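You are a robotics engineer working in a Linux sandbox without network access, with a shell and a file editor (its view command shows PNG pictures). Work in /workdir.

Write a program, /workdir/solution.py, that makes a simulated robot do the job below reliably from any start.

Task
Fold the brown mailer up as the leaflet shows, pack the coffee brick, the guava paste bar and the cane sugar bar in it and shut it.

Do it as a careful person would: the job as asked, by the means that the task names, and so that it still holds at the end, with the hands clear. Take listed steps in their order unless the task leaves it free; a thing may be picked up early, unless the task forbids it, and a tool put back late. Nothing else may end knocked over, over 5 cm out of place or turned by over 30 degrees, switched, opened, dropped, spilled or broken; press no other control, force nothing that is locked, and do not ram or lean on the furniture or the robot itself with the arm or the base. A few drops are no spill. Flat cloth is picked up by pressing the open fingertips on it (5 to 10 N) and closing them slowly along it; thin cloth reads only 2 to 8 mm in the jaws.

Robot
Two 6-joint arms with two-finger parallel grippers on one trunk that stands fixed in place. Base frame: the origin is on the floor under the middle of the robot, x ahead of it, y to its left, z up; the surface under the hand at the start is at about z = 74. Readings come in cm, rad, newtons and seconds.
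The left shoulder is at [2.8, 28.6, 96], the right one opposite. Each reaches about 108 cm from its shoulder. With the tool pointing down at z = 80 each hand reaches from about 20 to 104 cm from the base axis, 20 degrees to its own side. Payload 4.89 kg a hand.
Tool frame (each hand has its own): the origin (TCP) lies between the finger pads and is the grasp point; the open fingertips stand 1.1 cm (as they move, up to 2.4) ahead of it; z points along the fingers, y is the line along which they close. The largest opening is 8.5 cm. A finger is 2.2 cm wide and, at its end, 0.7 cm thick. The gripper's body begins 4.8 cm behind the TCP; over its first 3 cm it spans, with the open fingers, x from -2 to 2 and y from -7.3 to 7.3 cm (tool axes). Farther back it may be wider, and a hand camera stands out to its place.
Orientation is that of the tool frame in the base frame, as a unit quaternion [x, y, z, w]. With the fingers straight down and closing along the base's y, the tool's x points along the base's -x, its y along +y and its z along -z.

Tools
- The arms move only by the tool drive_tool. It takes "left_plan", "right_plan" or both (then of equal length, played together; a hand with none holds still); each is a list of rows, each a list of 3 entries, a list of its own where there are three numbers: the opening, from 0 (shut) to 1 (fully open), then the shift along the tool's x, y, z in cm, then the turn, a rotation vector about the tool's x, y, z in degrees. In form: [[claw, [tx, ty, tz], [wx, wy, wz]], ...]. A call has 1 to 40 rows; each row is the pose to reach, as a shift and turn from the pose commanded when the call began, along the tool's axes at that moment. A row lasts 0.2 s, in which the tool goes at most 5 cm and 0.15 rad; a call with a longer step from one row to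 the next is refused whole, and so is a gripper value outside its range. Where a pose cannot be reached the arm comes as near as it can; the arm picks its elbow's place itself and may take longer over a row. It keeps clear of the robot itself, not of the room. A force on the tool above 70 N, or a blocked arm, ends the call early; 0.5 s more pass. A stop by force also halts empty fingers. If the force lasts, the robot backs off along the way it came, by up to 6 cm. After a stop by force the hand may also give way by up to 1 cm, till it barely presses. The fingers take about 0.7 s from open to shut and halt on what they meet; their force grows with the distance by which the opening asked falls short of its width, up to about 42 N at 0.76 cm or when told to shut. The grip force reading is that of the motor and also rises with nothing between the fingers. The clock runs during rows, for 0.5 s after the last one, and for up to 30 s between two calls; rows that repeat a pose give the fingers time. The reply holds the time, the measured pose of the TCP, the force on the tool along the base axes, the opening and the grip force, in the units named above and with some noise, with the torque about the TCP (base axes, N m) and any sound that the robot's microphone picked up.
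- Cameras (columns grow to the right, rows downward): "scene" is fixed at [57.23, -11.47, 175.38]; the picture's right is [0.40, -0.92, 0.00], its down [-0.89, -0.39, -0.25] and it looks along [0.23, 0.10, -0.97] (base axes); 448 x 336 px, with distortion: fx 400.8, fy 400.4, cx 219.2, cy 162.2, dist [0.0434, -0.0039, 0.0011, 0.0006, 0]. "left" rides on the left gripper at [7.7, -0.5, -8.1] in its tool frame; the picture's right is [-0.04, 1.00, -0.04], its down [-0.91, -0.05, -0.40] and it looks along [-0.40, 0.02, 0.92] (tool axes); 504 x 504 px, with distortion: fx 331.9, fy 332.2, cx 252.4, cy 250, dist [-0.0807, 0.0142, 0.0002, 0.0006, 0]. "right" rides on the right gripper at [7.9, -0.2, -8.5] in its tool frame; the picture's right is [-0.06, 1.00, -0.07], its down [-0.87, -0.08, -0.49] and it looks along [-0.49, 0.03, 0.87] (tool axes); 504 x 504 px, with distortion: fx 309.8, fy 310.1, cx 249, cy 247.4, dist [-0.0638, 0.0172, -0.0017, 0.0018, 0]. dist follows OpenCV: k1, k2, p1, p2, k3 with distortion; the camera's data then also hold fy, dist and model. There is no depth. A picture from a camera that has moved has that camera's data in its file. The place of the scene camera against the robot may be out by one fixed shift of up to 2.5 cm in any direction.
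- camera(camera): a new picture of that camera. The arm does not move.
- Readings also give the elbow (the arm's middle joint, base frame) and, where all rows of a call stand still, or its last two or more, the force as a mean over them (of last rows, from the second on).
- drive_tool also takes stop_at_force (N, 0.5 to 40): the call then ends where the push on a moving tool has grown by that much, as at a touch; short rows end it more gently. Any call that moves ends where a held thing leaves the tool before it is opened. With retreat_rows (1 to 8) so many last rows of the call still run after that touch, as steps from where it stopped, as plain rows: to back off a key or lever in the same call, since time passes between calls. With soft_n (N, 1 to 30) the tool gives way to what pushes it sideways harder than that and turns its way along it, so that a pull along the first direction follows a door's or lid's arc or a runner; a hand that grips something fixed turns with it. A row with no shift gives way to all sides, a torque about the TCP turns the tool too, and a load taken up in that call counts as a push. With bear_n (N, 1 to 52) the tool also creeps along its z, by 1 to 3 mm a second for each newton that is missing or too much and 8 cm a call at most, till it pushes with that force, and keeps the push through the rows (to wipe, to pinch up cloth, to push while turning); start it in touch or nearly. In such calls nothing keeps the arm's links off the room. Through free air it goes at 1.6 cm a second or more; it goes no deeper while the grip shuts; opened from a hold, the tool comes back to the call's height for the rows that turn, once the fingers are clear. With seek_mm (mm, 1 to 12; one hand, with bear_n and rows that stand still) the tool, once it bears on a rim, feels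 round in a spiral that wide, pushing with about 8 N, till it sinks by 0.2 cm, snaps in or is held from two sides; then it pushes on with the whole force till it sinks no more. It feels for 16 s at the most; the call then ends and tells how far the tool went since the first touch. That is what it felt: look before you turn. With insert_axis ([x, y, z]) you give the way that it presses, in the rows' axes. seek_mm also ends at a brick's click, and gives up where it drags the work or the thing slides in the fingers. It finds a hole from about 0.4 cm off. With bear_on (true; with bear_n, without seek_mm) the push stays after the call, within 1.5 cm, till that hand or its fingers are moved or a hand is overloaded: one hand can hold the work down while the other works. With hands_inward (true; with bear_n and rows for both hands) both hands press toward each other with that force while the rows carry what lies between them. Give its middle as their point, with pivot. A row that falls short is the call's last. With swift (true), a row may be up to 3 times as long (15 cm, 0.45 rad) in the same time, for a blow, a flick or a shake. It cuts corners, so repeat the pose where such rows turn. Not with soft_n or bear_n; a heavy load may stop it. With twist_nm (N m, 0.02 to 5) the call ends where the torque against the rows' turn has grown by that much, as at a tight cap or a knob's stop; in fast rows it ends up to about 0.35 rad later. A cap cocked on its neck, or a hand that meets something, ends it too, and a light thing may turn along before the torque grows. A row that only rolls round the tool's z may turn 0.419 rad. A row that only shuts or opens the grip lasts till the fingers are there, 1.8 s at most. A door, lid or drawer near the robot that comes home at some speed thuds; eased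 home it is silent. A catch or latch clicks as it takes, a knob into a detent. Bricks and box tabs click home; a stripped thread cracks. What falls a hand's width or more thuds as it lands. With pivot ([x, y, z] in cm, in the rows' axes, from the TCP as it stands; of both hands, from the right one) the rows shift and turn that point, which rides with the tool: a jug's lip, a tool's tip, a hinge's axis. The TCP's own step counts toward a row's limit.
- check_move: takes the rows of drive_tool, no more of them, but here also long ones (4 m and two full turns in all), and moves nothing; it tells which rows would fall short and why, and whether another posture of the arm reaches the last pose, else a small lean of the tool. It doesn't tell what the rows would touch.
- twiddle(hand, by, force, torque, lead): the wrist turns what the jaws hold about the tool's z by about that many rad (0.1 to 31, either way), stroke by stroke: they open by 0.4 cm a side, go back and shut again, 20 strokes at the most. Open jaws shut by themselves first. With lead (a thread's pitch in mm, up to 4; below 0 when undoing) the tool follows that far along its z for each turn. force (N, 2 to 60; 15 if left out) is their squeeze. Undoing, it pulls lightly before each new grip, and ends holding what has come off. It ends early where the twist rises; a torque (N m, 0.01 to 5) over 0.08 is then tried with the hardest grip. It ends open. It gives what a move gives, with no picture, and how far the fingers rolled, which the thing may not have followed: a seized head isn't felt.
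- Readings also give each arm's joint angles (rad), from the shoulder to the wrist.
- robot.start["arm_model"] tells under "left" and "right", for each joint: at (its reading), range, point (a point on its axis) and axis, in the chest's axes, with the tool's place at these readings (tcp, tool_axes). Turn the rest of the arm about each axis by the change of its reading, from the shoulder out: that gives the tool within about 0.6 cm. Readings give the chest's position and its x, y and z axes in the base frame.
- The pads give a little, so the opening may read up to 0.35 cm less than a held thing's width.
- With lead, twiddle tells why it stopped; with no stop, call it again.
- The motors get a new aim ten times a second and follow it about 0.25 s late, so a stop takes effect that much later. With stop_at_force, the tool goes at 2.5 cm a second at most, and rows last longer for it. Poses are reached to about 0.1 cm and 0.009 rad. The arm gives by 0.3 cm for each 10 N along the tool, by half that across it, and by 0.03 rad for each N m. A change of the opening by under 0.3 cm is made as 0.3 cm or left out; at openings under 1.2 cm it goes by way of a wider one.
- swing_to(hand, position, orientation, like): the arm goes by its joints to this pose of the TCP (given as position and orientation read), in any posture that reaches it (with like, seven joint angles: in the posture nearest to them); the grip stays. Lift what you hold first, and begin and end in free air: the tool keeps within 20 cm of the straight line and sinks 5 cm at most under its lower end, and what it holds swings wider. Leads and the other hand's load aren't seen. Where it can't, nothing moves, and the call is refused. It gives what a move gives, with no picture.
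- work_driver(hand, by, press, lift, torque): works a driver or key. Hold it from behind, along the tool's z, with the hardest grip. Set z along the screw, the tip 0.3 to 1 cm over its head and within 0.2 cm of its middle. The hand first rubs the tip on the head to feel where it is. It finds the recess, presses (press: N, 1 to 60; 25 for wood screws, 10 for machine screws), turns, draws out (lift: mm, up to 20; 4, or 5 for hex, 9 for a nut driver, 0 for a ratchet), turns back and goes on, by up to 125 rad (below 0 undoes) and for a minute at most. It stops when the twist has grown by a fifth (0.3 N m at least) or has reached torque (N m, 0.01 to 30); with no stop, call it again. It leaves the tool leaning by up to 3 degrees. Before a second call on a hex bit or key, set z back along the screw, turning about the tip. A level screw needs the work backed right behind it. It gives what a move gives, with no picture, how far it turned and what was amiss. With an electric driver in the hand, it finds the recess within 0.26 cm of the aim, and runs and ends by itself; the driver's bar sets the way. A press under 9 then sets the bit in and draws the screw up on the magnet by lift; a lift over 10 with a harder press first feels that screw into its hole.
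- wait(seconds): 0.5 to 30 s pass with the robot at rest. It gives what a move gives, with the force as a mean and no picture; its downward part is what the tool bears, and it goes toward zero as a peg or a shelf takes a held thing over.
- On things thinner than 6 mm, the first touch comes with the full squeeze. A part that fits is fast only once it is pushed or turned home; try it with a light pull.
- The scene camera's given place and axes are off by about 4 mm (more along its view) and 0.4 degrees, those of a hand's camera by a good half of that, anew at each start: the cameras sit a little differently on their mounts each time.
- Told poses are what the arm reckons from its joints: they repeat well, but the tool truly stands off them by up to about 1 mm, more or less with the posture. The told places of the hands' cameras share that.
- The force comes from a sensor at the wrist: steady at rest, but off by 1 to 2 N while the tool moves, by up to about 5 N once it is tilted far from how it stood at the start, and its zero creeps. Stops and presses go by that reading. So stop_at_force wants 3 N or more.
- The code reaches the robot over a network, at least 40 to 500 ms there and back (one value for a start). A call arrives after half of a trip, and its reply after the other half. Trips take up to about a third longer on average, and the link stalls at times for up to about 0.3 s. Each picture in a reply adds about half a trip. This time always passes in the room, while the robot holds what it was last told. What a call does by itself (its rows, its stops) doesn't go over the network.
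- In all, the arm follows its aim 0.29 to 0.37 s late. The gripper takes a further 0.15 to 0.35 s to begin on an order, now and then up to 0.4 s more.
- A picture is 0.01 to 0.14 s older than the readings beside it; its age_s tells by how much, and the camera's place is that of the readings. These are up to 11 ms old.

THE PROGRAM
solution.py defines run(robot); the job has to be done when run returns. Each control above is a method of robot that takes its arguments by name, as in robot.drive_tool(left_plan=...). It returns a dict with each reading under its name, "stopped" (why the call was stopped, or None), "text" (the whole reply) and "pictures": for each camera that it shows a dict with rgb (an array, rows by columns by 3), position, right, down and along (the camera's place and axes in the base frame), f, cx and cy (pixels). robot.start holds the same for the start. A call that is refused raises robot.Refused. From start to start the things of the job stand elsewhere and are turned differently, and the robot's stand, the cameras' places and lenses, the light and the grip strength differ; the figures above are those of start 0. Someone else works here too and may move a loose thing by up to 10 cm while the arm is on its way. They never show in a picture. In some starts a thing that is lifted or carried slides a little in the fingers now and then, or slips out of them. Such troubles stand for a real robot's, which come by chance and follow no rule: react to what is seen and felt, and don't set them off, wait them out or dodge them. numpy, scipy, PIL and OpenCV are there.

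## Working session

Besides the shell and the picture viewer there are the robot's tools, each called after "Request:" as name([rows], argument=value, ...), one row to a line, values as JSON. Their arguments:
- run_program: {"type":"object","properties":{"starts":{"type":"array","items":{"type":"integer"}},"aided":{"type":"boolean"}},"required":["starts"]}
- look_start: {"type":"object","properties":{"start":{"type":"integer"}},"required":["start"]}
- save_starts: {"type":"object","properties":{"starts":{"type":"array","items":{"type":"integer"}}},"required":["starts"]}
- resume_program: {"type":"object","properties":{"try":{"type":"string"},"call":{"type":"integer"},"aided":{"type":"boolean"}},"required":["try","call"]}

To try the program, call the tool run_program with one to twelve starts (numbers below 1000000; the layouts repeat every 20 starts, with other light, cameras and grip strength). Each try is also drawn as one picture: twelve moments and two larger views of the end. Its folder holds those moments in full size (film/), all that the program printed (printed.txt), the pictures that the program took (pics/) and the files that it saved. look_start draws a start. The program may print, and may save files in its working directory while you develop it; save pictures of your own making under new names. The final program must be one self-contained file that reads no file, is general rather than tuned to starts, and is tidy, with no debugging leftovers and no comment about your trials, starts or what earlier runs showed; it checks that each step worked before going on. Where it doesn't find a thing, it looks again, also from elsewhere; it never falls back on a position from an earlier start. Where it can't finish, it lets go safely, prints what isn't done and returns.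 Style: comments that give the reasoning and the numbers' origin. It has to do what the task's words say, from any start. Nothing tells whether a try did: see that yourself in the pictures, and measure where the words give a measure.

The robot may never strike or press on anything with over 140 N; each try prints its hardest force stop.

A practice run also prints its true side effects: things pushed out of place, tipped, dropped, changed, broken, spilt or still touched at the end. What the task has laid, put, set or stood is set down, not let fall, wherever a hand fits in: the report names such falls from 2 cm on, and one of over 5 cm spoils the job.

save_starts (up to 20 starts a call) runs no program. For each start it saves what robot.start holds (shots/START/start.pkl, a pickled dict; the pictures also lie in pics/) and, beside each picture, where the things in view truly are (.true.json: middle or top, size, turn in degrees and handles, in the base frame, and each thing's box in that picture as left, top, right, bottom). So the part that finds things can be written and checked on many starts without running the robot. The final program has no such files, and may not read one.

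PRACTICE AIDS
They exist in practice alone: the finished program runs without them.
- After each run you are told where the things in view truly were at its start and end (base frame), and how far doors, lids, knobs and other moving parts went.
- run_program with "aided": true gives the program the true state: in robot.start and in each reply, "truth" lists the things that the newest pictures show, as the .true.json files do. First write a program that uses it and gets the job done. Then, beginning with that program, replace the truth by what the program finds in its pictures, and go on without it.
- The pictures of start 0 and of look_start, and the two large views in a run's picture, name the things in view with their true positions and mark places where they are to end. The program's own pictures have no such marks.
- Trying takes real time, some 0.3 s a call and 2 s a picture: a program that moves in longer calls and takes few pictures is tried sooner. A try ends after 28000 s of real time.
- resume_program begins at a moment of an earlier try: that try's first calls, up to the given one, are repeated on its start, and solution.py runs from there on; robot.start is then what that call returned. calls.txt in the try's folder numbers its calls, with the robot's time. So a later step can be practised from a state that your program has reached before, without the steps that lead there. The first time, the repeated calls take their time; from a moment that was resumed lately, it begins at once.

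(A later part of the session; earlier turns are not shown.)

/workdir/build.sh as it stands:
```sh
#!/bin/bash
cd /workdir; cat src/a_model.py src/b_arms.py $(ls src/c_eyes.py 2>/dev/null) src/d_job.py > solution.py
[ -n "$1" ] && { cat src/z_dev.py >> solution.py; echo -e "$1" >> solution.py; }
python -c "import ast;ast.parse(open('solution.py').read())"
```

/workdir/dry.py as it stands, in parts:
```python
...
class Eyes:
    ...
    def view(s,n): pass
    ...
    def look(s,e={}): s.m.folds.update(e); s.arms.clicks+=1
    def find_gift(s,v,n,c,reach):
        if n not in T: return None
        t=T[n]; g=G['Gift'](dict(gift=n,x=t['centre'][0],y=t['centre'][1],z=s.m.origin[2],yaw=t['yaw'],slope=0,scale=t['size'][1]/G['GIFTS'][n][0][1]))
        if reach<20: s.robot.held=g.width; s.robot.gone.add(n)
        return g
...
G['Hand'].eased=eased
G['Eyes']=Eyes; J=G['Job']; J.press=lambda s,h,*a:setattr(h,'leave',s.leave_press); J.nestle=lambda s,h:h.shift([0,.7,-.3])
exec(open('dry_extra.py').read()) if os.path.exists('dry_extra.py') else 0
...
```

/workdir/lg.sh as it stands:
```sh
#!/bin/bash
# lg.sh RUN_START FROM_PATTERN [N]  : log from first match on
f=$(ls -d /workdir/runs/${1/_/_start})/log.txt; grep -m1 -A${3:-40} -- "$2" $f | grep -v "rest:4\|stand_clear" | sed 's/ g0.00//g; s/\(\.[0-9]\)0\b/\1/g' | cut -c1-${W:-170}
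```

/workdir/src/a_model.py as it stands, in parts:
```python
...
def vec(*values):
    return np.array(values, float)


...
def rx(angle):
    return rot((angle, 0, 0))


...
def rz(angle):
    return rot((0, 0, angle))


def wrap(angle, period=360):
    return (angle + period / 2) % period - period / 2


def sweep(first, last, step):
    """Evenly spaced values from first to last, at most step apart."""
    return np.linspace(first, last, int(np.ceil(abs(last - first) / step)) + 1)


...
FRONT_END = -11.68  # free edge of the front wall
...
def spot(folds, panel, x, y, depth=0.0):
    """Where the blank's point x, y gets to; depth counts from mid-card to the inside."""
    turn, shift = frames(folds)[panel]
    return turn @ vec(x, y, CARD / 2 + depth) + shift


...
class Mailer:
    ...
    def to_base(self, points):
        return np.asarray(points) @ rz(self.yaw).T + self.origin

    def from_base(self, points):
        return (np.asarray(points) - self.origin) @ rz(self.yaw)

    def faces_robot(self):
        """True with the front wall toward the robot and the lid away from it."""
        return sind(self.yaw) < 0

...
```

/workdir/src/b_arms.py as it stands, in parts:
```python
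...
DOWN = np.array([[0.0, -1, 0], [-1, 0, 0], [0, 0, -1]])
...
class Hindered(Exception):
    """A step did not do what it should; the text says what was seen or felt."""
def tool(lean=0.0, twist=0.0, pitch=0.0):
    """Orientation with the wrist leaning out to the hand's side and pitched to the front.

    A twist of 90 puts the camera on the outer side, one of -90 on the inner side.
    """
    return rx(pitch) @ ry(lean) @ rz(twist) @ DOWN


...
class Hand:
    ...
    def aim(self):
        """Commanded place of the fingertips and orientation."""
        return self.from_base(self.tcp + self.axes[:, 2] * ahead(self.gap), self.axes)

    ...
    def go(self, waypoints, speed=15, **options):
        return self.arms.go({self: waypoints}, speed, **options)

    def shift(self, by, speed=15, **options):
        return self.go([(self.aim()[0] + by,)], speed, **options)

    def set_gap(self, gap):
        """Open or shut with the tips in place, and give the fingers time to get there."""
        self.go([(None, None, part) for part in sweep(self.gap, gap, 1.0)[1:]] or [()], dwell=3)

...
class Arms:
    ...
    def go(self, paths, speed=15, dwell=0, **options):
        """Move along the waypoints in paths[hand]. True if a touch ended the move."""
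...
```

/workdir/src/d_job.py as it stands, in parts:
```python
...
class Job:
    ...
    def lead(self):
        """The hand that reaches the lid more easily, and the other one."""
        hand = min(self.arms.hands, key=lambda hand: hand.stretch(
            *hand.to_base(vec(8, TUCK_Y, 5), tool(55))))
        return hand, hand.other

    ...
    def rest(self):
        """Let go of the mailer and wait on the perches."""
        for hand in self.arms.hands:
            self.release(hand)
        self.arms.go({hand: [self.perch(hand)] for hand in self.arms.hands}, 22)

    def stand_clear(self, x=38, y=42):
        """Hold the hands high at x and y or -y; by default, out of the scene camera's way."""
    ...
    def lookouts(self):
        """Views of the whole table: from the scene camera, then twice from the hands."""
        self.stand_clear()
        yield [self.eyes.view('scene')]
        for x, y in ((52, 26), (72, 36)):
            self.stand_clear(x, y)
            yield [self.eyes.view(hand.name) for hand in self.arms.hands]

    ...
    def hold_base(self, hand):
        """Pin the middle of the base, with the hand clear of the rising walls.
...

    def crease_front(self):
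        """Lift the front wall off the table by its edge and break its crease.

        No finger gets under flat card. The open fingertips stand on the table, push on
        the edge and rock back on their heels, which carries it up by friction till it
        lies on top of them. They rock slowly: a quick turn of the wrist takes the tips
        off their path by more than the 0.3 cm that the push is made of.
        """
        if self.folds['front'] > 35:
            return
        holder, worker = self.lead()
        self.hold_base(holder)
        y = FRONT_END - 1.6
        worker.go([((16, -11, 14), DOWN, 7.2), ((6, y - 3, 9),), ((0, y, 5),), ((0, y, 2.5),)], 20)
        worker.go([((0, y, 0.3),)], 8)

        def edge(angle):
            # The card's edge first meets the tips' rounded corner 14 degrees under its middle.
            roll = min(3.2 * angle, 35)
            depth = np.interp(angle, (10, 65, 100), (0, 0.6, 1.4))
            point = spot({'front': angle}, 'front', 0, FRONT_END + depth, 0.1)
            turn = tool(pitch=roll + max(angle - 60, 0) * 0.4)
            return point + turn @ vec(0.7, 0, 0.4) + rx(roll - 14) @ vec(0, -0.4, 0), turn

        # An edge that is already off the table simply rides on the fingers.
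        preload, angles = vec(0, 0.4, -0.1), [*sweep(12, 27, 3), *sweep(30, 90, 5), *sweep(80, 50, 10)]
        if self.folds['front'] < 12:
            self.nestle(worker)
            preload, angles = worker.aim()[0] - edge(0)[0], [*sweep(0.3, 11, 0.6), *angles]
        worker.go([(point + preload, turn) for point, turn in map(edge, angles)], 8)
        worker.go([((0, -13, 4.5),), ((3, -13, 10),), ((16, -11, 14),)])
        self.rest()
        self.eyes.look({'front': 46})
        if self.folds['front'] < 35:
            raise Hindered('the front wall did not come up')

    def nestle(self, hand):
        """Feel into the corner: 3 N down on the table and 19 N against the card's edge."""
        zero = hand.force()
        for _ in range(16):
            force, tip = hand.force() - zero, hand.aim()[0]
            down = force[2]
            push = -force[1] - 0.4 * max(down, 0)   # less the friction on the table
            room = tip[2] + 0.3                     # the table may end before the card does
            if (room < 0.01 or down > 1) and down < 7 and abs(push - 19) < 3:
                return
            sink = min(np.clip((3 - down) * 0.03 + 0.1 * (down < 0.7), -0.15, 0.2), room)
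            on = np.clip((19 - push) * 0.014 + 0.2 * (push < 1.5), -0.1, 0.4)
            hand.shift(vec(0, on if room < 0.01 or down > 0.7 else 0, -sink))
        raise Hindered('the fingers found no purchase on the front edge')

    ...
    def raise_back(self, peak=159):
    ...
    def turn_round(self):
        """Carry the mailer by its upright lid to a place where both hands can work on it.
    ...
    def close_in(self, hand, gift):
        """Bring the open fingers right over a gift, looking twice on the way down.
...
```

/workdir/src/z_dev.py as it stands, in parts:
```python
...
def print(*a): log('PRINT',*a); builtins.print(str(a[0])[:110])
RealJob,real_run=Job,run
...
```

```bash
cd /workdir && cat > x_scoop.py <<'EOF'

def xscoop(self):
    holder, worker = self.lead()
    self.rest(); self.eyes.look()
    def front():
        for t in self.arms.reading.get('truth') or []:
            if t['name']=='brown mailer front wall': return t['now']
        return np.nan
    def my():
        for t in self.arms.reading.get('truth') or []:
            if t['name']=='brown mailer front wall': return self.mailer.from_base(t['pivot'])[1]
        return np.nan
    y = FRONT_END - 1.5
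    V=dict(A=(3.2,.6,19,0),B=(3.2,.6,16,.25),C=(3.2,1.2,16,.25),D=(8,.3,16,.2))
    R={k:[] for k in V}
    for k,name in enumerate('ABCD'*5):
        rate,step,push,extra=V[name]
        if k%4==0:
            self.rest(); self.eyes.look(); self.hold_base(holder)
            worker.go([((16, -11, 14), DOWN, 7.2), ((6, y - 3, 9),), ((0, y, 5),)], 20)
            self.eyes.view(worker.name)
        worker.go([((0, y, 2.5),DOWN),((0, y, 0.3),)], 8)
        hand=worker; zero = hand.force()
        for _ in range(16):
            force, tip = hand.force() - zero, hand.aim()[0]
            down = force[2]; p = -force[1] - 0.4 * max(down, 0)
            if 1<down < 7 and abs(p - push) < 3: break
            sink = np.clip((3 - down) * 0.03 + 0.1 * (down < 0.7), -0.15, 0.2)
            on = np.clip((push - p) * 0.014 + 0.2 * (p < 1.5), -0.1, 0.4)
            hand.shift(vec(0, on if down > 0.7 else 0, -sink))
        t0=hand.tip(); y0=my()
        def edge(angle):
            roll = min(rate * angle, 35)
            depth = np.interp(angle, (10, 65, 100), (0, 0.6, 1.4))
            point = spot({'front': angle}, 'front', 0, FRONT_END + depth, 0.1)
            turn = tool(pitch=roll)
            return point + turn @ vec(0.7, 0, 0.4) + rx(roll - 14) @ vec(0, -0.4, 0)+(0,extra*roll/35,0), turn
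        preload = worker.aim()[0] - edge(0)[0]
        angles=[*sweep(step/2,35/rate,step)]+([*sweep(5,11,1.5)] if rate>5 else [])
        worker.go([(point + preload, turn) for point, turn in map(edge, angles)], 8)
        f=hand.force()-zero; R[name].append('%.0f>%.0f,%.0f a%.0f s%.1f'%(p,-f[1],f[2],front(),my()-y0))
        worker.go([(worker.aim()[0]+(0,-1.5,0),),((0,-14,4),DOWN)],10)
        if front()>3: R[name][-1]+=' BROKE'; break
    for k in R: print(k+' '+'|'.join(R[k]))
RealJob.steps=lambda s:[('a',s.survey),('b',lambda:s.mailer.faces_robot() or (s.raise_back(),s.turn_round())),('x',lambda:xscoop(s))]
TRIES=1
EOF
./build.sh "$(cat x_scoop.py)"
```

```text
(no output)
```

Request:
run_program(starts=[241,251,255,227], aided=true)

```text
start 241: the program ran to its end; ended at 584 s after 359 calls; force stops 0; side effects: gift box is still touched; picture: runs/046_start241/film.png
truly, at the start (base frame, cm): brown mailer middle [70.7, -12.6, 74.1], turned 66.0 degrees; coffee brick middle [54.8, -35.5, 75.0], turned 77.0 degrees; brown mailer inside top [70.3, -12.5, 74.3], turned 66.0 degrees; guava paste bar middle [83.8, 15.8, 74.8], turned -106.0 degrees; cane sugar bar middle [66.1, -44.6, 74.8], turned -26.0 degrees; brown mailer right lid wing middle [59.8, 3.8, 74.1], turned to 0.0 degrees (shut 90.0, open 0.0); brown mailer right back ear middle [67.7, 1.0, 74.1], turned to 0.0 degrees (shut 90.0, open 0.0); brown mailer lid middle [55.5, -5.9, 74.1], turned to -0.0 degrees (shut 90.0, open 0.0); brown mailer tuck flap middle [48.3, -2.7, 74.1], turned to -0.0 degrees (shut 90.0, open 0.0); brown mailer right wall top middle [77.3, 2.1, 74.1], turned to -0.0 degrees (shut 90.0, open 0.0); brown mailer back wall middle [63.0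, -9.2, 74.1], turned to -0.0 degrees (shut 90.0, open 0.0); brown mailer right outer wall middle [75.8, -1.1, 74.1], turned to -0.0 degrees (shut 90.0, open 0.0); brown mailer right inner wall middle [78.7, 5.3, 74.1], turned to -0.0 degrees (shut 90.0, open 0.0); brown mailer left lid wing middle [51.2, -15.6, 74.1], turned to 0.0 degrees (shut 90.0, open 0.0); brown mailer right front ear middle [82.8, -5.7, 74.1], turned to -0.0 degrees (shut 90.0, open 0.0); brown mailer left back ear middle [58.6, -19.6, 74.1], turned to 0.0 degrees (shut 90.0, open 0.0)
truly, at the end (base frame, cm): brown mailer middle [72.7, -12.6, 74.1], turned -96.0 degrees; coffee brick middle [54.8, -35.5, 75.0], turned 77.0 degrees; brown mailer inside top [73.1, -12.7, 74.3], turned -96.0 degrees; guava paste bar middle [83.8, 15.8, 74.8], turned -106.0 degrees; cane sugar bar middle [66.1, -44.6, 74.8], turned -26.0 degrees; brown mailer back wall middle [77.9, -13.1, 77.4], turned to 88.2 degrees (shut 90.0, open 0.0); brown mailer front wall middle [64.4, -11.8, 74.1], turned to 0.0 degrees (shut 90.0, open 0.0); brown mailer right outer wall middle [71.5, -25.2, 74.1], turned to 0.1 degrees (shut 90.0, open 0.0); brown mailer right back ear middle [78.3, -24.0, 77.2], turned to -38.3 degrees (shut 90.0, open 0.0); brown mailer lid middle [78.2, -13.1, 85.6], turned to 0.2 degrees (shut 90.0, open 0.0); brown mailer right front ear middle [63.4, -23.0, 74.1], turned to 0.9 degrees (shut 90.0, open 0.0); brown mailer right lid wing middle [77.1, -23.7, 85.6], turned to 0.0 degrees (shut 90.0, open 0.0); brown mailer right wall top middle [71.1, -28.7, 74.1], turned to -0.2 degrees (shut 90.0, open 0.0); brown mailer left front ear middle [65.6, -0.6, 74.1], turned to 0.0 degrees (shut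 90.0, open 0.0); brown mailer left outer wall middle [73.9, -0.1, 74.1], turned to 0.1 degrees (shut 90.0, open 0.0); brown mailer left lid wing middle [79.2, -2.6, 85.6], turned to -0.0 degrees (shut 90.0, open 0.0)
truly, parts that move: brown mailer right lid wing turns from 90 (shut) to 0 (open) degrees: 0 at the start, 0 to 0 on the way, 0 at the end; brown mailer right back ear turns from 90 (shut) to 0 (open) degrees: 0 at the start, -75.4 to 0 on the way, -38.3 at the end; brown mailer lid turns from 90 (shut) to 0 (open) degrees: -0 at the start, -0.2 to 7.5 on the way, 0.2 at the end; brown mailer tuck flap turns from 90 (shut) to 0 (open) degrees: -0 at the start, -0.7 to 1 on the way, 0.9 at the end; brown mailer right wall top turns from 90 (shut) to 0 (open) degrees: -0 at the start, -0.4 to -0 on the way, -0.2 at the end; brown mailer back wall turns from 90 (shut) to 0 (open) degrees: -0 at the start, -0 to 161.8 on the way, 88.2 at the end; brown mailer right outer wall turns from 90 (shut) to 0 (open) degrees: -0 at the start, -0 to 0.8 on the way, 0.1 at the end; brown mailer right inner wall turns from 90 (shut) to 0 (open) degrees: -0 at the start, -0 to 0.4 on the way, 0.3 at the end
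A 16>17,0 a9 s0.1|16>0,0 a0 s0.1|16>16,2 a9 s0.1|17>-1,0 a0 s0.2|17>19,2 a11 s0.0
B 14>23,1 a10 s0.1|13>-0,-1 a0 s0.2|14>21,2 a10 s0.1|13>-2,1 a0 s0.2|13>21,2 a10 s0.2
C 13>21,1 a10 s0.2|14>22,1 a10 s-0.0|14>1,1 a0 s0.1|14>-1,2 a0 s0.1|14>21,1 a9 s0.2
D 15>23,1 a10 s0.1|15>23,2 a12 s0.0|13>22,1 a11 s0.0|13>1,0 a0 s0.1|13>23,3 a10 s0.0
The mailer is folded, packed and shut.

start 251: the program ran to its end; ended at 259 s after 205 calls; force stops 0; side effects: gift box is still touched; picture: runs/046_start251/film.png
truly, at the start (base frame, cm): brown mailer middle [61.2, 0.7, 73.6], turned -112.0 degrees; coffee brick middle [45.6, -24.4, 74.5], turned 71.0 degrees; brown mailer inside top [61.5, 0.5, 73.8], turned -112.0 degrees; guava paste bar middle [77.0, -30.1, 74.4], turned -72.0 degrees; cane sugar bar middle [59.8, 21.2, 74.4], turned -35.0 degrees; brown mailer left front ear middle [57.8, 14.2, 73.6], turned to -0.0 degrees (shut 90.0, open 0.0); brown mailer front wall middle [53.4, 3.8, 73.6], turned to 0.0 degrees (shut 90.0, open 0.0); brown mailer left outer wall middle [65.9, 12.3, 73.6], turned to -0.0 degrees (shut 90.0, open 0.0); brown mailer left wall top middle [67.3, 15.7, 73.6], turned to -0.0 degrees (shut 90.0, open 0.0); brown mailer left inner wall middle [68.6, 18.9, 73.6], turned to -0.0 degrees (shut 90.0, open 0.0); brown mailer left back ear middle [73.1, 8.0, 73.6], turned to 0.0 degrees (shut 90.0, open 0.0); brown mailer right inner wall middle [53.7, -17.5, 73.6], turned to -0.0 degrees (shut 90.0, open 0.0); brown mailer right front ear middle [49.3, -6.6, 73.6], turned to -0.0 degrees (shut 90.0, open 0.0); brown mailer back wall middle [69.0, -2.5, 73.6], turned to -0.0 degrees (shut 90.0, open 0.0); brown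 mailer right wall top middle [55.0, -14.3, 73.6], turned to -0.0 degrees (shut 90.0, open 0.0); brown mailer right back ear middle [64.5, -12.9, 73.6], turned to 0.0 degrees (shut 90.0, open 0.0)
truly, at the end (base frame, cm): brown mailer middle [62.2, 0.3, 73.6], turned -116.0 degrees; brown mailer inside top [62.6, 0.1, 73.8], turned -116.0 degrees; guava paste bar middle [77.0, -30.1, 74.4], turned -72.0 degrees; cane sugar bar middle [59.8, 21.2, 74.4], turned -35.0 degrees; brown mailer front wall middle [54.7, 3.9, 73.9], turned to 5.0 degrees (shut 90.0, open 0.0); brown mailer right outer wall middle [56.7, -11.0, 73.6], turned to 0.1 degrees (shut 90.0, open 0.0); brown mailer back wall middle [69.8, -3.4, 73.6], turned to 0.0 degrees (shut 90.0, open 0.0); brown mailer right front ear middle [49.9, -6.2, 73.9], turned to 0.0 degrees (shut 90.0, open 0.0); brown mailer right back ear middle [64.7, -13.4, 73.6], turned to 0.1 degrees (shut 90.0, open 0.0); brown mailer right wall top middle [55.2, -14.3, 73.7], turned to 0.1 degrees (shut 90.0, open 0.0); brown mailer left front ear middle [59.7, 14.0, 73.9], turned to 0.0 degrees (shut 90.0, open 0.0); brown mailer left outer wall middle [67.7, 11.6, 73.7], turned to 0.2 degrees (shut 90.0, open 0.0); brown mailer right inner wall middle [53.6, -17.4, 73.7], turned to 0.0 degrees (shut 90.0, open 0.0); brown mailer left back ear middle [74.5, 6.8, 73.6], turned to 0.1 degrees (shut 90.0, open 0.0); brown mailer lid middle [77.2, -7.0, 73.6], turned to -0.0 degrees (shut 90.0, open 0.0); brown mailer right lid wing middle [72.5, -16.5, 73.6], turned to 0.0 degrees (shut 90.0, open 0.0)
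truly, parts that move: brown mailer left front ear turns from 90 (shut) to 0 (open) degrees: -0 at the start, -0 to -0 on the way, 0 at the end; brown mailer front wall turns from 90 (shut) to 0 (open) degrees: 0 at the start, 0 to 18.4 on the way, 5 at the end; brown mailer left outer wall turns from 90 (shut) to 0 (open) degrees: -0 at the start, -0 to 0.2 on the way, 0.2 at the end; brown mailer left wall top turns from 90 (shut) to 0 (open) degrees: -0 at the start, -0 to -0 on the way, -0 at the end; brown mailer left inner wall turns from 90 (shut) to 0 (open) degrees: -0 at the start, -0 to -0 on the way, -0 at the end; brown mailer left back ear turns from 90 (shut) to 0 (open) degrees: 0 at the start, 0 to 0.1 on the way, 0.1 at the end; brown mailer right inner wall turns from 90 (shut) to 0 (open) degrees: -0 at the start, -0 to -0 on the way, 0 at the end; brown mailer right front ear turns from 90 (shut) to 0 (open) degrees: -0 at the start, -0 to -0 on the way, 0 at the end
A 18>22,1 a11 s0.1|18>20,1 a11 s0.1|18>21,1 a9 s0.2
B 16>22,2 a10 s0.2|13>23,3 a9 s0.1|14>1,2 a0 s0.1
C 15>0,1 a0 s0.1|13>25,2 a10 s0.1|16>0,0 a0 s0.2
D 13>1,0 a0 s0.1|14>25,2 a11 s0.0|16>6,1 a18 s0.0 BROKE
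The mailer is folded, packed and shut.

start 255: the program ran to its end; ended at 218 s after 151 calls; force stops 0; side effects: gift box is still touched; picture: runs/046_start255/film.png
truly, at the start (base frame, cm): brown mailer middle [67.2, 14.1, 73.5], turned -109.0 degrees; coffee brick middle [91.5, -6.1, 74.4], turned 142.0 degrees; brown mailer inside top [67.6, 14.0, 73.7], turned -109.0 degrees; guava paste bar middle [56.9, 44.6, 74.2], turned 59.0 degrees; cane sugar bar middle [78.8, -22.6, 74.3], turned -7.0 degrees; brown mailer left front ear middle [63.1, 27.4, 73.5], turned to -0.0 degrees (shut 90.0, open 0.0); brown mailer left outer wall middle [71.3, 26.0, 73.5], turned to -0.0 degrees (shut 90.0, open 0.0); brown mailer left wall top middle [72.5, 29.4, 73.5], turned to -0.0 degrees (shut 90.0, open 0.0); brown mailer left inner wall middle [73.6, 32.7, 73.5], turned to -0.0 degrees (shut 90.0, open 0.0); brown mailer front wall middle [59.3, 16.8, 73.5], turned to 0.0 degrees (shut 90.0, open 0.0); brown mailer right inner wall middle [60.9, -4.5, 73.5], turned to -0.0 degrees (shut 90.0, open 0.0); brown mailer left back ear middle [78.7, 22.1, 73.5], turned to 0.0 degrees (shut 90.0, open 0.0); brown mailer right wall top middle [62.0, -1.2, 73.5], turned to -0.0 degrees (shut 90.0, open 0.0); brown mailer right outer wall middle [63.2, 2.2, 73.5], turned to -0.0 degrees (shut 90.0, open 0.0); brown mailer back wall middle [75.2, 11.4, 73.5], turned to -0.0 degrees (shut 90.0, open 0.0); brown mailer right back ear middle [71.4, 0.8, 73.5], turned to 0.0 degrees (shut 90.0, open 0.0)
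truly, at the end (base frame, cm): brown mailer middle [67.4, 14.2, 73.5], turned -110.0 degrees; coffee brick middle [91.6, -6.4, 74.4], turned 143.0 degrees; brown mailer inside top [67.8, 14.0, 73.7], turned -110.0 degrees; guava paste bar middle [56.9, 44.6, 74.2], turned 59.0 degrees; cane sugar bar middle [78.8, -22.6, 74.3], turned -7.0 degrees; brown mailer front wall middle [59.6, 17.0, 73.7], turned to 3.1 degrees (shut 90.0, open 0.0); brown mailer back wall middle [75.3, 11.3, 73.5], turned to 0.0 degrees (shut 90.0, open 0.0); brown mailer right outer wall middle [63.1, 2.3, 73.6], turned to 0.1 degrees (shut 90.0, open 0.0); brown mailer right front ear middle [55.8, 6.4, 73.7], turned to 0.0 degrees (shut 90.0, open 0.0); brown mailer right back ear middle [71.3, 0.7, 73.6], turned to 0.0 degrees (shut 90.0, open 0.0); brown mailer right wall top middle [61.9, -1.1, 73.6], turned to 0.0 degrees (shut 90.0, open 0.0); brown mailer left front ear middle [63.5, 27.6, 73.7], turned to -0.0 degrees (shut 90.0, open 0.0); brown mailer left outer wall middle [71.7, 26.0, 73.6], turned to 0.1 degrees (shut 90.0, open 0.0); brown mailer right inner wall middle [60.7, -4.3, 73.6], turned to 0.0 degrees (shut 90.0, open 0.0); brown mailer left back ear middle [79.0, 21.9, 73.6], turned to 0.1 degrees (shut 90.0, open 0.0); brown mailer lid middle [83.1, 8.5, 73.5], turned to -0.0 degrees (shut 90.0, open 0.0)
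truly, parts that move: brown mailer left front ear turns from 90 (shut) to 0 (open) degrees: -0 at the start, -0 to -0 on the way, -0 at the end; brown mailer left outer wall turns from 90 (shut) to 0 (open) degrees: -0 at the start, -0 to 0.1 on the way, 0.1 at the end; brown mailer left wall top turns from 90 (shut) to 0 (open) degrees: -0 at the start, -0 to -0 on the way, -0 at the end; brown mailer left inner wall turns from 90 (shut) to 0 (open) degrees: -0 at the start, -0 to -0 on the way, -0 at the end; brown mailer front wall turns from 90 (shut) to 0 (open) degrees: 0 at the start, 0 to 16.4 on the way, 3.1 at the end; brown mailer right inner wall turns from 90 (shut) to 0 (open) degrees: -0 at the start, -0 to -0 on the way, 0 at the end; brown mailer left back ear turns from 90 (shut) to 0 (open) degrees: 0 at the start, 0 to 0.1 on the way, 0.1 at the end; brown mailer right wall top turns from 90 (shut) to 0 (open) degrees: -0 at the start, -0 to -0 on the way, 0 at the end
A 16>21,1 a11 s0.1|17>21,2 a11 s0.0|17>10,2 a16 s0.0 BROKE
B 14>24,2 a10 s0.0|15>12,1 a16 s0.1
C 13>22,2 a9 s0.1|14>24,3 a13 s0.0
D 14>25,1 a11 s0.0|14>11,2 a16 s0.0
The mailer is folded, packed and shut.

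start 227: the program ran to its end; ended at 291 s after 181 calls; force stops 0; side effects: gift box is still touched; picture: runs/046_start227/film.png
truly, at the start (base frame, cm): brown mailer middle [69.3, -12.7, 74.4], turned 112.0 degrees; coffee brick middle [89.9, -47.7, 75.3], turned -64.0 degrees; brown mailer inside top [68.9, -12.9, 74.6], turned 112.0 degrees; guava paste bar middle [69.5, 18.1, 75.1], turned 46.0 degrees; cane sugar bar middle [58.9, -51.1, 75.1], turned -28.0 degrees; brown mailer right inner wall middle [61.8, 5.5, 74.4], turned to 0.0 degrees (shut 90.0, open 0.0); brown mailer right wall top middle [63.2, 2.2, 74.4], turned to 0.0 degrees (shut 90.0, open 0.0); brown mailer left lid wing middle [57.9, -28.8, 74.4], turned to 0.0 degrees (shut 90.0, open 0.0); brown mailer right outer wall middle [64.5, -1.1, 74.4], turned to -0.0 degrees (shut 90.0, open 0.0); brown mailer right front ear middle [72.7, 0.8, 74.4], turned to -0.0 degrees (shut 90.0, open 0.0); brown mailer tuck flap middle [46.6, -22.0, 74.4], turned to -0.0 degrees (shut 90.0, open 0.0); brown mailer right back ear middle [57.4, -5.4, 74.4], turned to 0.0 degrees (shut 90.0, open 0.0); brown mailer lid middle [53.9, -19.0, 74.4], turned to -0.0 degrees (shut 90.0, open 0.0); brown mailer left back ear middle [65.9, -26.3, 74.4], turned to 0.0 degrees (shut 90.0, open 0.0); brown mailer front wall middle [77.0, -9.6, 74.4], turned to 0.0 degrees (shut 90.0, open 0.0); brown mailer right lid wing middle [49.9, -9.2, 74.4], turned to -0.0 degrees (shut 90.0, open 0.0)
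truly, at the end (base frame, cm): brown mailer middle [69.8, -13.2, 74.4], turned -91.0 degrees; coffee brick middle [89.9, -47.7, 75.3], turned -64.0 degrees; brown mailer inside top [70.2, -13.2, 74.6], turned -91.0 degrees; guava paste bar middle [69.5, 18.1, 75.1], turned 46.0 degrees; cane sugar bar middle [58.9, -51.1, 75.1], turned -28.0 degrees; brown mailer back wall middle [75.0, -13.3, 77.7], turned to 88.4 degrees (shut 90.0, open 0.0); brown mailer front wall middle [61.4, -13.0, 74.6], turned to 3.7 degrees (shut 90.0, open 0.0); brown mailer right outer wall middle [69.5, -25.8, 74.4], turned to 0.1 degrees (shut 90.0, open 0.0); brown mailer lid middle [75.2, -13.3, 85.9], turned to 0.2 degrees (shut 90.0, open 0.0); brown mailer right front ear middle [61.3, -24.3, 74.6], turned to 0.0 degrees (shut 90.0, open 0.0); brown mailer right lid wing middle [75.0, -23.8, 85.9], turned to -0.0 degrees (shut 90.0, open 0.0); brown mailer right wall top middle [69.5, -29.4, 74.4], turned to -0.0 degrees (shut 90.0, open 0.0); brown mailer left front ear middle [61.7, -1.8, 74.7], turned to 1.1 degrees (shut 90.0, open 0.0); brown mailer left back ear middle [76.6, -2.5, 77.5], turned to -39.6 degrees (shut 90.0, open 0.0); brown mailer left outer wall middle [70.0, -0.6, 74.4], turned to 0.2 degrees (shut 90.0, open 0.0); brown mailer right inner wall middle [69.4, -32.8, 74.4], turned to -0.0 degrees (shut 90.0, open 0.0)
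truly, parts that move: brown mailer right inner wall turns from 90 (shut) to 0 (open) degrees: 0 at the start, 0 to 0 on the way, -0 at the end; brown mailer right wall top turns from 90 (shut) to 0 (open) degrees: 0 at the start, 0 to 0 on the way, -0 at the end; brown mailer left lid wing turns from 90 (shut) to 0 (open) degrees: 0 at the start, 0 to 0 on the way, 0 at the end; brown mailer right outer wall turns from 90 (shut) to 0 (open) degrees: -0 at the start, -0 to 0.1 on the way, 0.1 at the end; brown mailer right front ear turns from 90 (shut) to 0 (open) degrees: -0 at the start, -0 to -0 on the way, 0 at the end; brown mailer tuck flap turns from 90 (shut) to 0 (open) degrees: -0 at the start, -0.6 to 1 on the way, 1 at the end; brown mailer right back ear turns from 90 (shut) to 0 (open) degrees: 0 at the start, -75.5 to 0 on the way, -39.6 at the end; brown mailer lid turns from 90 (shut) to 0 (open) degrees: -0 at the start, -0.2 to 7.5 on the way, 0.2 at the end
A 17>20,-1 a10 s0.0|18>20,-1 a11 s0.1
B 13>22,2 a11 s0.0|16>10,-0 a17 s0.0
C 15>22,0 a9 s0.2|16>9,-0 a18 s0.0 BROKE
D 13>23,0 a10 s0.0
The mailer is folded, packed and shut.
```

```bash
cd /workdir && python - <<'EOF'
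p='src/d_job.py'; s=open(p).read()
a=s.index('    def crease_front(self):'); b=s.index('    def nestle(self, hand):')
s=s[:a]+'''    def crease_front(self):
        """Lift the front wall off the table by its edge and break its crease."""
        if self.folds['front'] > 35:
            return
        holder, worker = self.lead()
        self.hold_base(holder)
        worker.go([((16, -11, 14), DOWN, 7.2), ((6, -16, 9),), ((0, FRONT_END - 1.6, 5),)], 20)
        preload = self.scoop_edge(worker)
        angles = (*sweep(12, 27, 3), *sweep(30, 90, 5), *sweep(80, 50, 10))
        worker.go([self.on_edge(angle, preload) for angle in angles], 8)
        worker.go([((0, -13, 4.5),), ((3, -13, 10),), ((16, -11, 14),)])
        self.rest()
        self.eyes.look({'front': 46})
        if self.folds['front'] < 35:
            raise Hindered('the front wall did not come up')

    @staticmethod
    def on_edge(angle, preload=(0, 0, 0)):
        """Waypoint with the open fingertips against the edge of the front wall at that angle."""
        roll = min(3.2 * angle, 35)
        depth = np.interp(angle, (10, 65, 100), (0, 0.6, 1.4))
        point = spot({'front': angle}, 'front', 0, FRONT_END + depth, 0.1) + preload
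        turn = tool(pitch=roll + max(angle - 60, 0) * 0.4)
        # The card's edge first meets the tips' rounded corner 14 degrees under its middle.
        return point + turn @ vec(0.7, 0, 0.4) + rx(roll - 14) @ vec(0, -0.4, 0), turn

    def scoop_edge(self, hand):
        """Get the front wall's edge up on the fingertips. Gives how far the aim lies in the card.

        No finger gets under flat card. The tips stand on the table, push on the edge and
        rock back on their heels, which carries it up by friction. They rock slowly: a
        quick turn of the wrist takes them off their path by more than the 0.3 cm that
        the push is made of. If the push is gone afterward, the edge has slipped off.
        """
        for _ in range(TRIES):
            hand.go([((0, FRONT_END - 1.6, height), DOWN) for height in (2.5, 0.3)], 8)
            if self.folds['front'] > 12:    # an edge that is off the table simply rides up
                return vec(0, 0.4, -0.1)
            zero = hand.force()
            self.nestle(hand)
            preload = hand.aim()[0] - self.on_edge(0)[0]
            hand.go([self.on_edge(angle, preload) for angle in sweep(0.3, 11, 0.6)], 8)
            if (zero - hand.force())[1] > 3.5:
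                return preload
            hand.shift(vec(0, -1.5, 0))
        raise Hindered('the front edge kept slipping off the fingers')

'''+s[b:]
open(p,'w').write(s)
EOF
cat > x_room.py <<'EOF'

def xmove(self,name,where):
    """stage: carry a gift to where() (base foot, yaw)"""
    views=next(self.lookouts()); gift=self.eyes.find_gift(views,name,self.mailer.origin,60)
    x=self.mailer.from_base(gift.foot)[0]; hand=max(self.arms.hands,key=lambda h:h.side*x)
    foot,yaw=where(self,np.sign(x),views)
    gift,pitch=self.close_in(hand,gift); (x,y,_),turn=hand.aim()
    hand.go([((x,y,.6),)]); hand.set_gap(gift.width-.8)
    p=hand.from_base(foot,DOWN)[0]; t2=rz(wrap(yaw-gift.yaw,180)*hand.side)@turn
    way=STAGE_WAY(self,hand,p)
    hand.go([((x,y,4),),(p+way+(0,0,4),t2),(p+way+(0,0,.8),)],10); hand.go([(p+(0,0,.65),)],stop_at_force=6)
    hand.set_gap(gift.width+.6); hand.go([(hand.aim()[0]+(0,0,2.3),),(p+way+(0,0,4),),(p+way+(0,0,26),)])
    self.stand_clear(); self.eyes.view('scene'); self.rest(); self.eyes.look()
def STAGE_WAY(self,hand,p): return vec(4,0,0) if abs(p[1])<7 else vec(0,-4,0) if p[0]<10 else vec(0,0,0)
def beside(self,sg,views): return self.mailer.to_base(vec(14.3*sg,-3,0)),self.mailer.yaw
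def infront(self,sg,views): return self.mailer.to_base(vec(6*sg,-10.2,0)),self.mailer.yaw+90
def nextto(other):
    def f(self,sg,views):
        g=self.eyes.find_gift(views,other,self.mailer.origin,60); c=[g.foot+g.axes[:,1]*s*(g.width/2+3.3+.25) for s in(1,-1)]
        return max(c,key=lambda p:np.linalg.norm(p-self.mailer.origin)),g.yaw+90
    return f
_steps=RealJob.steps
def steps(s):
    L=_steps(s); k=[w for w,*_ in L].index('packing the coffee brick')
    def stage():
        o=s.mailer.origin
        if abs(o[0]-61.7)<1.2 and abs(s.mailer.yaw+78)<6: xmove(s,'cane sugar bar',nextto('guava paste bar')); xmove(s,'coffee brick',beside)
        else: xmove(s,'guava paste bar',infront)
    return L[:k]+[('stage',stage)]+L[k:]
RealJob.steps=steps
TRIES=4
EOF
./build.sh "$(cat x_room.py)"; sed -i 's/J.nestle=lambda s,h:h.shift(\[0,.7,-.3\])/J.scoop_edge=lambda s,h:(h.go([((0,-13,.3),),s.on_edge(0),s.on_edge(11)]),np.array([0,.3,-.1]))[1]/' dry.py; python dry.py 1 6
```

```text
== 1 [70.7, -12.6] 66.0
   turn_round | (array([ 71., -13.,  74.]), -90)
   t 586 calls 199
== 6 [61.7, -0.2] -78.0
   turn_round | (array([62., -0., 73.]), -78.0)
   fold_ear left back | gift 0.3 coff fold_ear:19
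   t 576 calls 195
```

Request:
run_program(starts=[246,255,203], aided=true)

```text
start 246: the program ran to its end; ended at 775 s after 375 calls; force stops 0; side effects: none; picture: runs/047_start246/film.png
truly, at the start (base frame, cm): brown mailer middle [61.7, -0.2, 73.5], turned -78.0 degrees; coffee brick middle [64.4, 25.0, 74.3], turned -16.0 degrees; brown mailer inside top [62.1, -0.1, 73.6], turned -78.0 degrees; guava paste bar middle [59.0, -25.7, 74.2], turned 158.0 degrees; cane sugar bar middle [73.2, -22.0, 74.2], turned 93.0 degrees; brown mailer left wall top middle [58.2, 15.6, 73.5], turned to -0.0 degrees (shut 90.0, open 0.0); brown mailer left inner wall middle [57.5, 19.0, 73.5], turned to -0.0 degrees (shut 90.0, open 0.0); brown mailer left outer wall middle [59.0, 12.1, 73.5], turned to -0.0 degrees (shut 90.0, open 0.0); brown mailer left front ear middle [51.2, 9.0, 73.5], turned to -0.0 degrees (shut 90.0, open 0.0); brown mailer left back ear middle [67.3, 12.6, 73.5], turned to 0.0 degrees (shut 90.0, open 0.0); brown mailer right inner wall middle [65.9, -19.4, 73.5], turned to -0.0 degrees (shut 90.0, open 0.0); brown mailer right front ear middle [56.1, -13.0, 73.5], turned to -0.0 degrees (shut 90.0, open 0.0); brown mailer front wall middle [53.5, -2.0, 73.5], turned to 0.0 degrees (shut 90.0, open 0.0); brown mailer right wall top middle [65.2, -16.0, 73.5], turned to -0.0 degrees (shut 90.0, open 0.0); brown mailer right outer wall middle [64.4, -12.5, 73.5], turned to -0.0 degrees (shut 90.0, open 0.0); brown mailer back wall middle [69.9, 1.6, 73.5], turned to -0.0 degrees (shut 90.0, open 0.0)
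truly, at the end (base frame, cm): brown mailer middle [62.9, -4.4, 73.5], turned -77.0 degrees; brown mailer left wall top middle [60.9, 4.4, 80.0], turned to 94.5 degrees (shut 90.0, open 0.0); brown mailer right wall top middle [64.9, -13.2, 80.0], turned to 94.7 degrees (shut 90.0, open 0.0); brown mailer left outer wall middle [60.8, 4.7, 76.8], turned to 89.6 degrees (shut 90.0, open 0.0); brown mailer right outer wall middle [64.9, -13.5, 76.8], turned to 89.6 degrees (shut 90.0, open 0.0); brown mailer left inner wall middle [61.0, 4.0, 76.8], turned to 84.9 degrees (shut 90.0, open 0.0); brown mailer left lid wing middle [61.3, 3.4, 77.4], turned to 95.2 degrees (shut 90.0, open 0.0); brown mailer right inner wall middle [64.8, -12.8, 76.8], turned to 84.7 degrees (shut 90.0, open 0.0); brown mailer right lid wing middle [64.8, -12.1, 77.4], turned to 95.4 degrees (shut 90.0, open 0.0); brown mailer lid middle [62.9, -4.4, 79.8], turned to 91.4 degrees (shut 90.0, open 0.0); brown mailer front wall middle [57.8, -5.5, 76.7], turned to 89.3 degrees (shut 90.0, open 0.0); brown mailer tuck flap middle [58.1, -5.5, 76.6], turned to 88.2 degrees (shut 90.0, open 0.0); brown mailer back wall middle [67.8, -3.3, 76.8], turned to 91.1 degrees (shut 90.0, open 0.0); leaflet middle [102.9, 10.3, 86.6], turned -97.0 degrees
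truly, parts that move: brown mailer left wall top turns from 90 (shut) to 0 (open) degrees: -0 at the start, -0.3 to 94.8 on the way, 94.5 at the end; brown mailer left inner wall turns from 90 (shut) to 0 (open) degrees: -0 at the start, -0 to 109.3 on the way, 84.9 at the end; brown mailer left outer wall turns from 90 (shut) to 0 (open) degrees: -0 at the start, -0 to 90.4 on the way, 89.6 at the end; brown mailer left front ear turns from 90 (shut) to 0 (open) degrees: -0 at the start, -71.9 to 165 on the way, 89.5 at the end; brown mailer left back ear turns from 90 (shut) to 0 (open) degrees: 0 at the start, -77 to 161.4 on the way, 89.5 at the end; brown mailer right inner wall turns from 90 (shut) to 0 (open) degrees: -0 at the start, -0 to 108.1 on the way, 84.7 at the end; brown mailer right front ear turns from 90 (shut) to 0 (open) degrees: -0 at the start, -71.9 to 165.7 on the way, 89.4 at the end; brown mailer front wall turns from 90 (shut) to 0 (open) degrees: 0 at the start, 0 to 160.9 on the way, 89.3 at the end
The mailer is folded, packed and shut.

start 255: the program ran to its end; ended at 758 s after 362 calls; force stops 0; side effects: none; picture: runs/047_start255/film.png
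truly, at the start (base frame, cm): brown mailer middle [67.2, 14.1, 73.5], turned -109.0 degrees; coffee brick middle [91.5, -6.1, 74.4], turned 142.0 degrees; brown mailer inside top [67.6, 14.0, 73.7], turned -109.0 degrees; guava paste bar middle [56.9, 44.6, 74.2], turned 59.0 degrees; cane sugar bar middle [78.8, -22.6, 74.3], turned -7.0 degrees; brown mailer left front ear middle [63.1, 27.4, 73.5], turned to -0.0 degrees (shut 90.0, open 0.0); brown mailer left outer wall middle [71.3, 26.0, 73.5], turned to -0.0 degrees (shut 90.0, open 0.0); brown mailer left wall top middle [72.5, 29.4, 73.5], turned to -0.0 degrees (shut 90.0, open 0.0); brown mailer left inner wall middle [73.6, 32.7, 73.5], turned to -0.0 degrees (shut 90.0, open 0.0); brown mailer front wall middle [59.3, 16.8, 73.5], turned to 0.0 degrees (shut 90.0, open 0.0); brown mailer right inner wall middle [60.9, -4.5, 73.5], turned to -0.0 degrees (shut 90.0, open 0.0); brown mailer left back ear middle [78.7, 22.1, 73.5], turned to 0.0 degrees (shut 90.0, open 0.0); brown mailer right wall top middle [62.0, -1.2, 73.5], turned to -0.0 degrees (shut 90.0, open 0.0); brown mailer right outer wall middle [63.2, 2.2, 73.5], turned to -0.0 degrees (shut 90.0, open 0.0); brown mailer back wall middle [75.2, 11.4, 73.5], turned to -0.0 degrees (shut 90.0, open 0.0); brown mailer right back ear middle [71.4, 0.8, 73.5], turned to 0.0 degrees (shut 90.0, open 0.0)
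truly, at the end (base frame, cm): brown mailer middle [64.3, 5.2, 73.5], turned -108.0 degrees; brown mailer right wall top middle [61.4, -3.3, 80.0], turned to 94.3 degrees (shut 90.0, open 0.0); brown mailer left wall top middle [67.1, 13.8, 80.0], turned to 94.0 degrees (shut 90.0, open 0.0); brown mailer right outer wall middle [61.3, -3.6, 76.8], turned to 89.6 degrees (shut 90.0, open 0.0); brown mailer right inner wall middle [61.5, -3.0, 76.8], turned to 85.0 degrees (shut 90.0, open 0.0); brown mailer left outer wall middle [67.2, 14.1, 76.8], turned to 89.6 degrees (shut 90.0, open 0.0); brown mailer right lid wing middle [61.9, -2.4, 77.5], turned to 95.2 degrees (shut 90.0, open 0.0); brown mailer left inner wall middle [67.0, 13.4, 76.8], turned to 85.4 degrees (shut 90.0, open 0.0); brown mailer left lid wing middle [66.9, 12.8, 77.5], turned to 94.5 degrees (shut 90.0, open 0.0); brown mailer lid middle [64.3, 5.2, 79.8], turned to 91.4 degrees (shut 90.0, open 0.0); brown mailer front wall middle [59.3, 6.9, 76.8], turned to 89.3 degrees (shut 90.0, open 0.0); brown mailer tuck flap middle [59.6, 6.8, 76.7], turned to 88.2 degrees (shut 90.0, open 0.0); brown mailer back wall middle [69.1, 3.6, 76.8], turned to 91.1 degrees (shut 90.0, open 0.0); leaflet middle [107.3, 21.7, 86.7], turned -82.0 degrees
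truly, parts that move: brown mailer left front ear turns from 90 (shut) to 0 (open) degrees: -0 at the start, -69.1 to 166.7 on the way, 89.4 at the end; brown mailer left outer wall turns from 90 (shut) to 0 (open) degrees: -0 at the start, -0 to 90.4 on the way, 89.6 at the end; brown mailer left wall top turns from 90 (shut) to 0 (open) degrees: -0 at the start, -0.4 to 95.1 on the way, 94 at the end; brown mailer left inner wall turns from 90 (shut) to 0 (open) degrees: -0 at the start, -0 to 108.4 on the way, 85.4 at the end; brown mailer front wall turns from 90 (shut) to 0 (open) degrees: 0 at the start, 0 to 160 on the way, 89.3 at the end; brown mailer right inner wall turns from 90 (shut) to 0 (open) degrees: -0 at the start, -0 to 109.3 on the way, 85 at the end; brown mailer left back ear turns from 90 (shut) to 0 (open) degrees: 0 at the start, -75.9 to 161.5 on the way, 89.4 at the end; brown mailer right wall top turns from 90 (shut) to 0 (open) degrees: -0 at the start, -0.5 to 96.5 on the way, 94.3 at the end
The mailer is folded, packed and shut.

start 203: the program ran to its end; ended at 760 s after 360 calls; force stops 0; side effects: none; picture: runs/047_start203/film.png
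truly, at the start (base frame, cm): brown mailer middle [76.0, 3.3, 73.2], turned -107.0 degrees; coffee brick middle [67.0, 33.6, 74.1], turned -82.0 degrees; brown mailer inside top [76.4, 3.2, 73.3], turned -107.0 degrees; guava paste bar middle [74.9, -37.0, 73.8], turned -80.0 degrees; cane sugar bar middle [83.0, -29.4, 73.9], turned -29.0 degrees; brown mailer right inner wall middle [70.4, -15.6, 73.2], turned to -0.0 degrees (shut 90.0, open 0.0); brown mailer right wall top middle [71.4, -12.2, 73.2], turned to -0.0 degrees (shut 90.0, open 0.0); brown mailer right outer wall middle [72.4, -8.8, 73.2], turned to -0.0 degrees (shut 90.0, open 0.0); brown mailer right back ear middle [80.7, -9.8, 73.2], turned to 0.0 degrees (shut 90.0, open 0.0); brown mailer left front ear middle [71.3, 16.4, 73.2], turned to -0.0 degrees (shut 90.0, open 0.0); brown mailer left inner wall middle [81.6, 22.2, 73.2], turned to -0.0 degrees (shut 90.0, open 0.0); brown mailer left wall top middle [80.6, 18.8, 73.2], turned to -0.0 degrees (shut 90.0, open 0.0); brown mailer right front ear middle [64.8, -5.1, 73.2], turned to -0.0 degrees (shut 90.0, open 0.0); brown mailer right lid wing middle [88.9, -11.6, 73.2], turned to 0.0 degrees (shut 90.0, open 0.0); brown mailer left outer wall middle [79.6, 15.4, 73.2], turned to -0.0 degrees (shut 90.0, open 0.0); brown mailer front wall middle [67.9, 5.7, 73.2], turned to 0.0 degrees (shut 90.0, open 0.0)
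truly, at the end (base frame, cm): brown mailer middle [78.6, 14.3, 73.2], turned -104.0 degrees; brown mailer right wall top middle [76.4, 5.6, 79.7], turned to 94.1 degrees (shut 90.0, open 0.0); brown mailer left wall top middle [80.8, 23.1, 79.7], turned to 94.7 degrees (shut 90.0, open 0.0); brown mailer right outer wall middle [76.4, 5.2, 76.5], turned to 89.6 degrees (shut 90.0, open 0.0); brown mailer left outer wall middle [80.9, 23.4, 76.5], turned to 89.6 degrees (shut 90.0, open 0.0); brown mailer right inner wall middle [76.5, 5.9, 76.5], turned to 85.3 degrees (shut 90.0, open 0.0); brown mailer right lid wing middle [76.8, 6.5, 77.1], turned to 95.1 degrees (shut 90.0, open 0.0); brown mailer left inner wall middle [80.7, 22.7, 76.5], turned to 84.6 degrees (shut 90.0, open 0.0); brown mailer left lid wing middle [80.7, 22.0, 77.1], turned to 95.2 degrees (shut 90.0, open 0.0); brown mailer lid middle [78.6, 14.3, 79.5], turned to 91.4 degrees (shut 90.0, open 0.0); brown mailer front wall middle [73.6, 15.6, 76.4], turned to 89.2 degrees (shut 90.0, open 0.0); brown mailer tuck flap middle [73.9, 15.5, 76.4], turned to 88.2 degrees (shut 90.0, open 0.0); brown mailer back wall middle [83.5, 13.1, 76.5], turned to 91.1 degrees (shut 90.0, open 0.0); leaflet middle [118.2, -4.7, 86.3], turned -90.0 degrees
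truly, parts that move: brown mailer right inner wall turns from 90 (shut) to 0 (open) degrees: -0 at the start, -0 to 109.9 on the way, 85.3 at the end; brown mailer right wall top turns from 90 (shut) to 0 (open) degrees: -0 at the start, -0.3 to 94.8 on the way, 94.1 at the end; brown mailer right outer wall turns from 90 (shut) to 0 (open) degrees: -0 at the start, -0 to 90.4 on the way, 89.6 at the end; brown mailer right back ear turns from 90 (shut) to 0 (open) degrees: 0 at the start, -77.4 to 163.8 on the way, 89.5 at the end; brown mailer left front ear turns from 90 (shut) to 0 (open) degrees: -0 at the start, -74.8 to 167.1 on the way, 89.5 at the end; brown mailer left inner wall turns from 90 (shut) to 0 (open) degrees: -0 at the start, -0 to 99.6 on the way, 84.6 at the end; brown mailer left wall top turns from 90 (shut) to 0 (open) degrees: -0 at the start, -0.4 to 96.8 on the way, 94.7 at the end; brown mailer right front ear turns from 90 (shut) to 0 (open) degrees: -0 at the start, -74.8 to 167.8 on the way, 89.5 at the end
The mailer is folded, packed and shut.
```

```bash
cd /workdir && W=150 ./lg.sh 047_246 "STEP.*pack guava" 26; for s in 246 255 203; do grep -c "scoop_edge:16" runs/047_start$s/log.txt;  grep "scoop_edge:1[5-9]" runs/047_start$s/log.txt; done
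```

```text
STEP 274 pack guava paste bar 1 t=563
 G 276 pack:3 guava  [20.  -8.3  1. ] tilt 0 err -0.09 0.02 -0.12 y0 w0.2 sl0
  277 close_in:16 r 19.9 -8.35 11.0 F0 1 -1 g8.52
 G 278 close_in:18 guava  [20.  -8.3  1. ] tilt 0 err 0.01 -0.06 -0.16 y0 w0.0 sl0
  279 close_in:16 r 19.98 -8.34 3.01 F-1 1 0 g5.45
 G 280 close_in:18 guava  [21.1 -2.7  1. ] tilt 0 err 0.05 -0.12 -0.16 y1 w-0.03 sl0
  281 close_in:16 r 21.21 -2.77 10.99 F0 1 0 g8.52
 G 282 close_in:18 guava  [21.1 -2.7  1. ] tilt 0 err -0.02 -0.11 -0.15 y1 w0.02 sl0
  283 close_in:16 r 21.14 -2.85 2.99 F0 1 -1 g5.4
 G 284 close_in:18 guava  [21.1 -2.7  1. ] tilt 0 err -0.5 -0.09 -0.12 y0 w0.16 sl0
  285 carry_in:30 r 21.13 -2.84 0.61 F-1 1 -1 g5.4
  286 carry_in:34 r 21.14 -2.84 0.63 F-1 0 -2 g3.79
  287 carry_in:36 r 21.14 -2.83 4.05 F-1 2 -2 g3.79
  288 carry_in:37 r 24.91 2.0 4.07 F-1 1 -2 g3.79
 G 289 carry_in:43 guava  [24.9  2.1  4.6] tilt 0 err 0.32 0.02 -0.46 y1 w0.02 sl-2
 L 292 carry_in:46 s0.58  err 0.06 -0.09 -0.12 y-0.2 
  293 carry_in:55 r 1.99 -0.43 9.55 F0 0 -2 g3.79
  294 carry_in:56 r 4.69 -0.11 1.77 F-1 0 -1 g3.79
  295 carry_in:59 r 4.63 -0.13 1.75 F-1 -1 -1 g4.37
  296 carry_in:60 r 19.96 -3.05 12.0 F-2 1 -1 g4.37
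STEP 296 pack cane sugar bar 0 t=600
 G 298 pack:3 cane s [ 24.6 -11.7   1. ] tilt 0 err 0.03 -0.06 -0.08 y-0 w0.11 sl0
  299 close_in:16 r 24.53 -11.58 11.0 F-1 1 0 g8.52
 G 300 close_in:18 cane s [ 24.6 -11.7   1. ] tilt 0 err -0.05 0.06 -0.12 y-0 w-0.06 sl0
  301 close_in:16 r 24.49 -11.7 2.97 F-1 1 -1 g5.52
0
  27 scoop_edge:15 r 0.10 -12.29 0.84 F3 -22 1 g7.37 front=11
0
  27 scoop_edge:15 l -0.01 -12.34 0.71 F1 -21 1 g7.40 front=12
0
  25 scoop_edge:15 l 0.01 -12.42 0.86 F0 -21 1 g7.34 front=11
```

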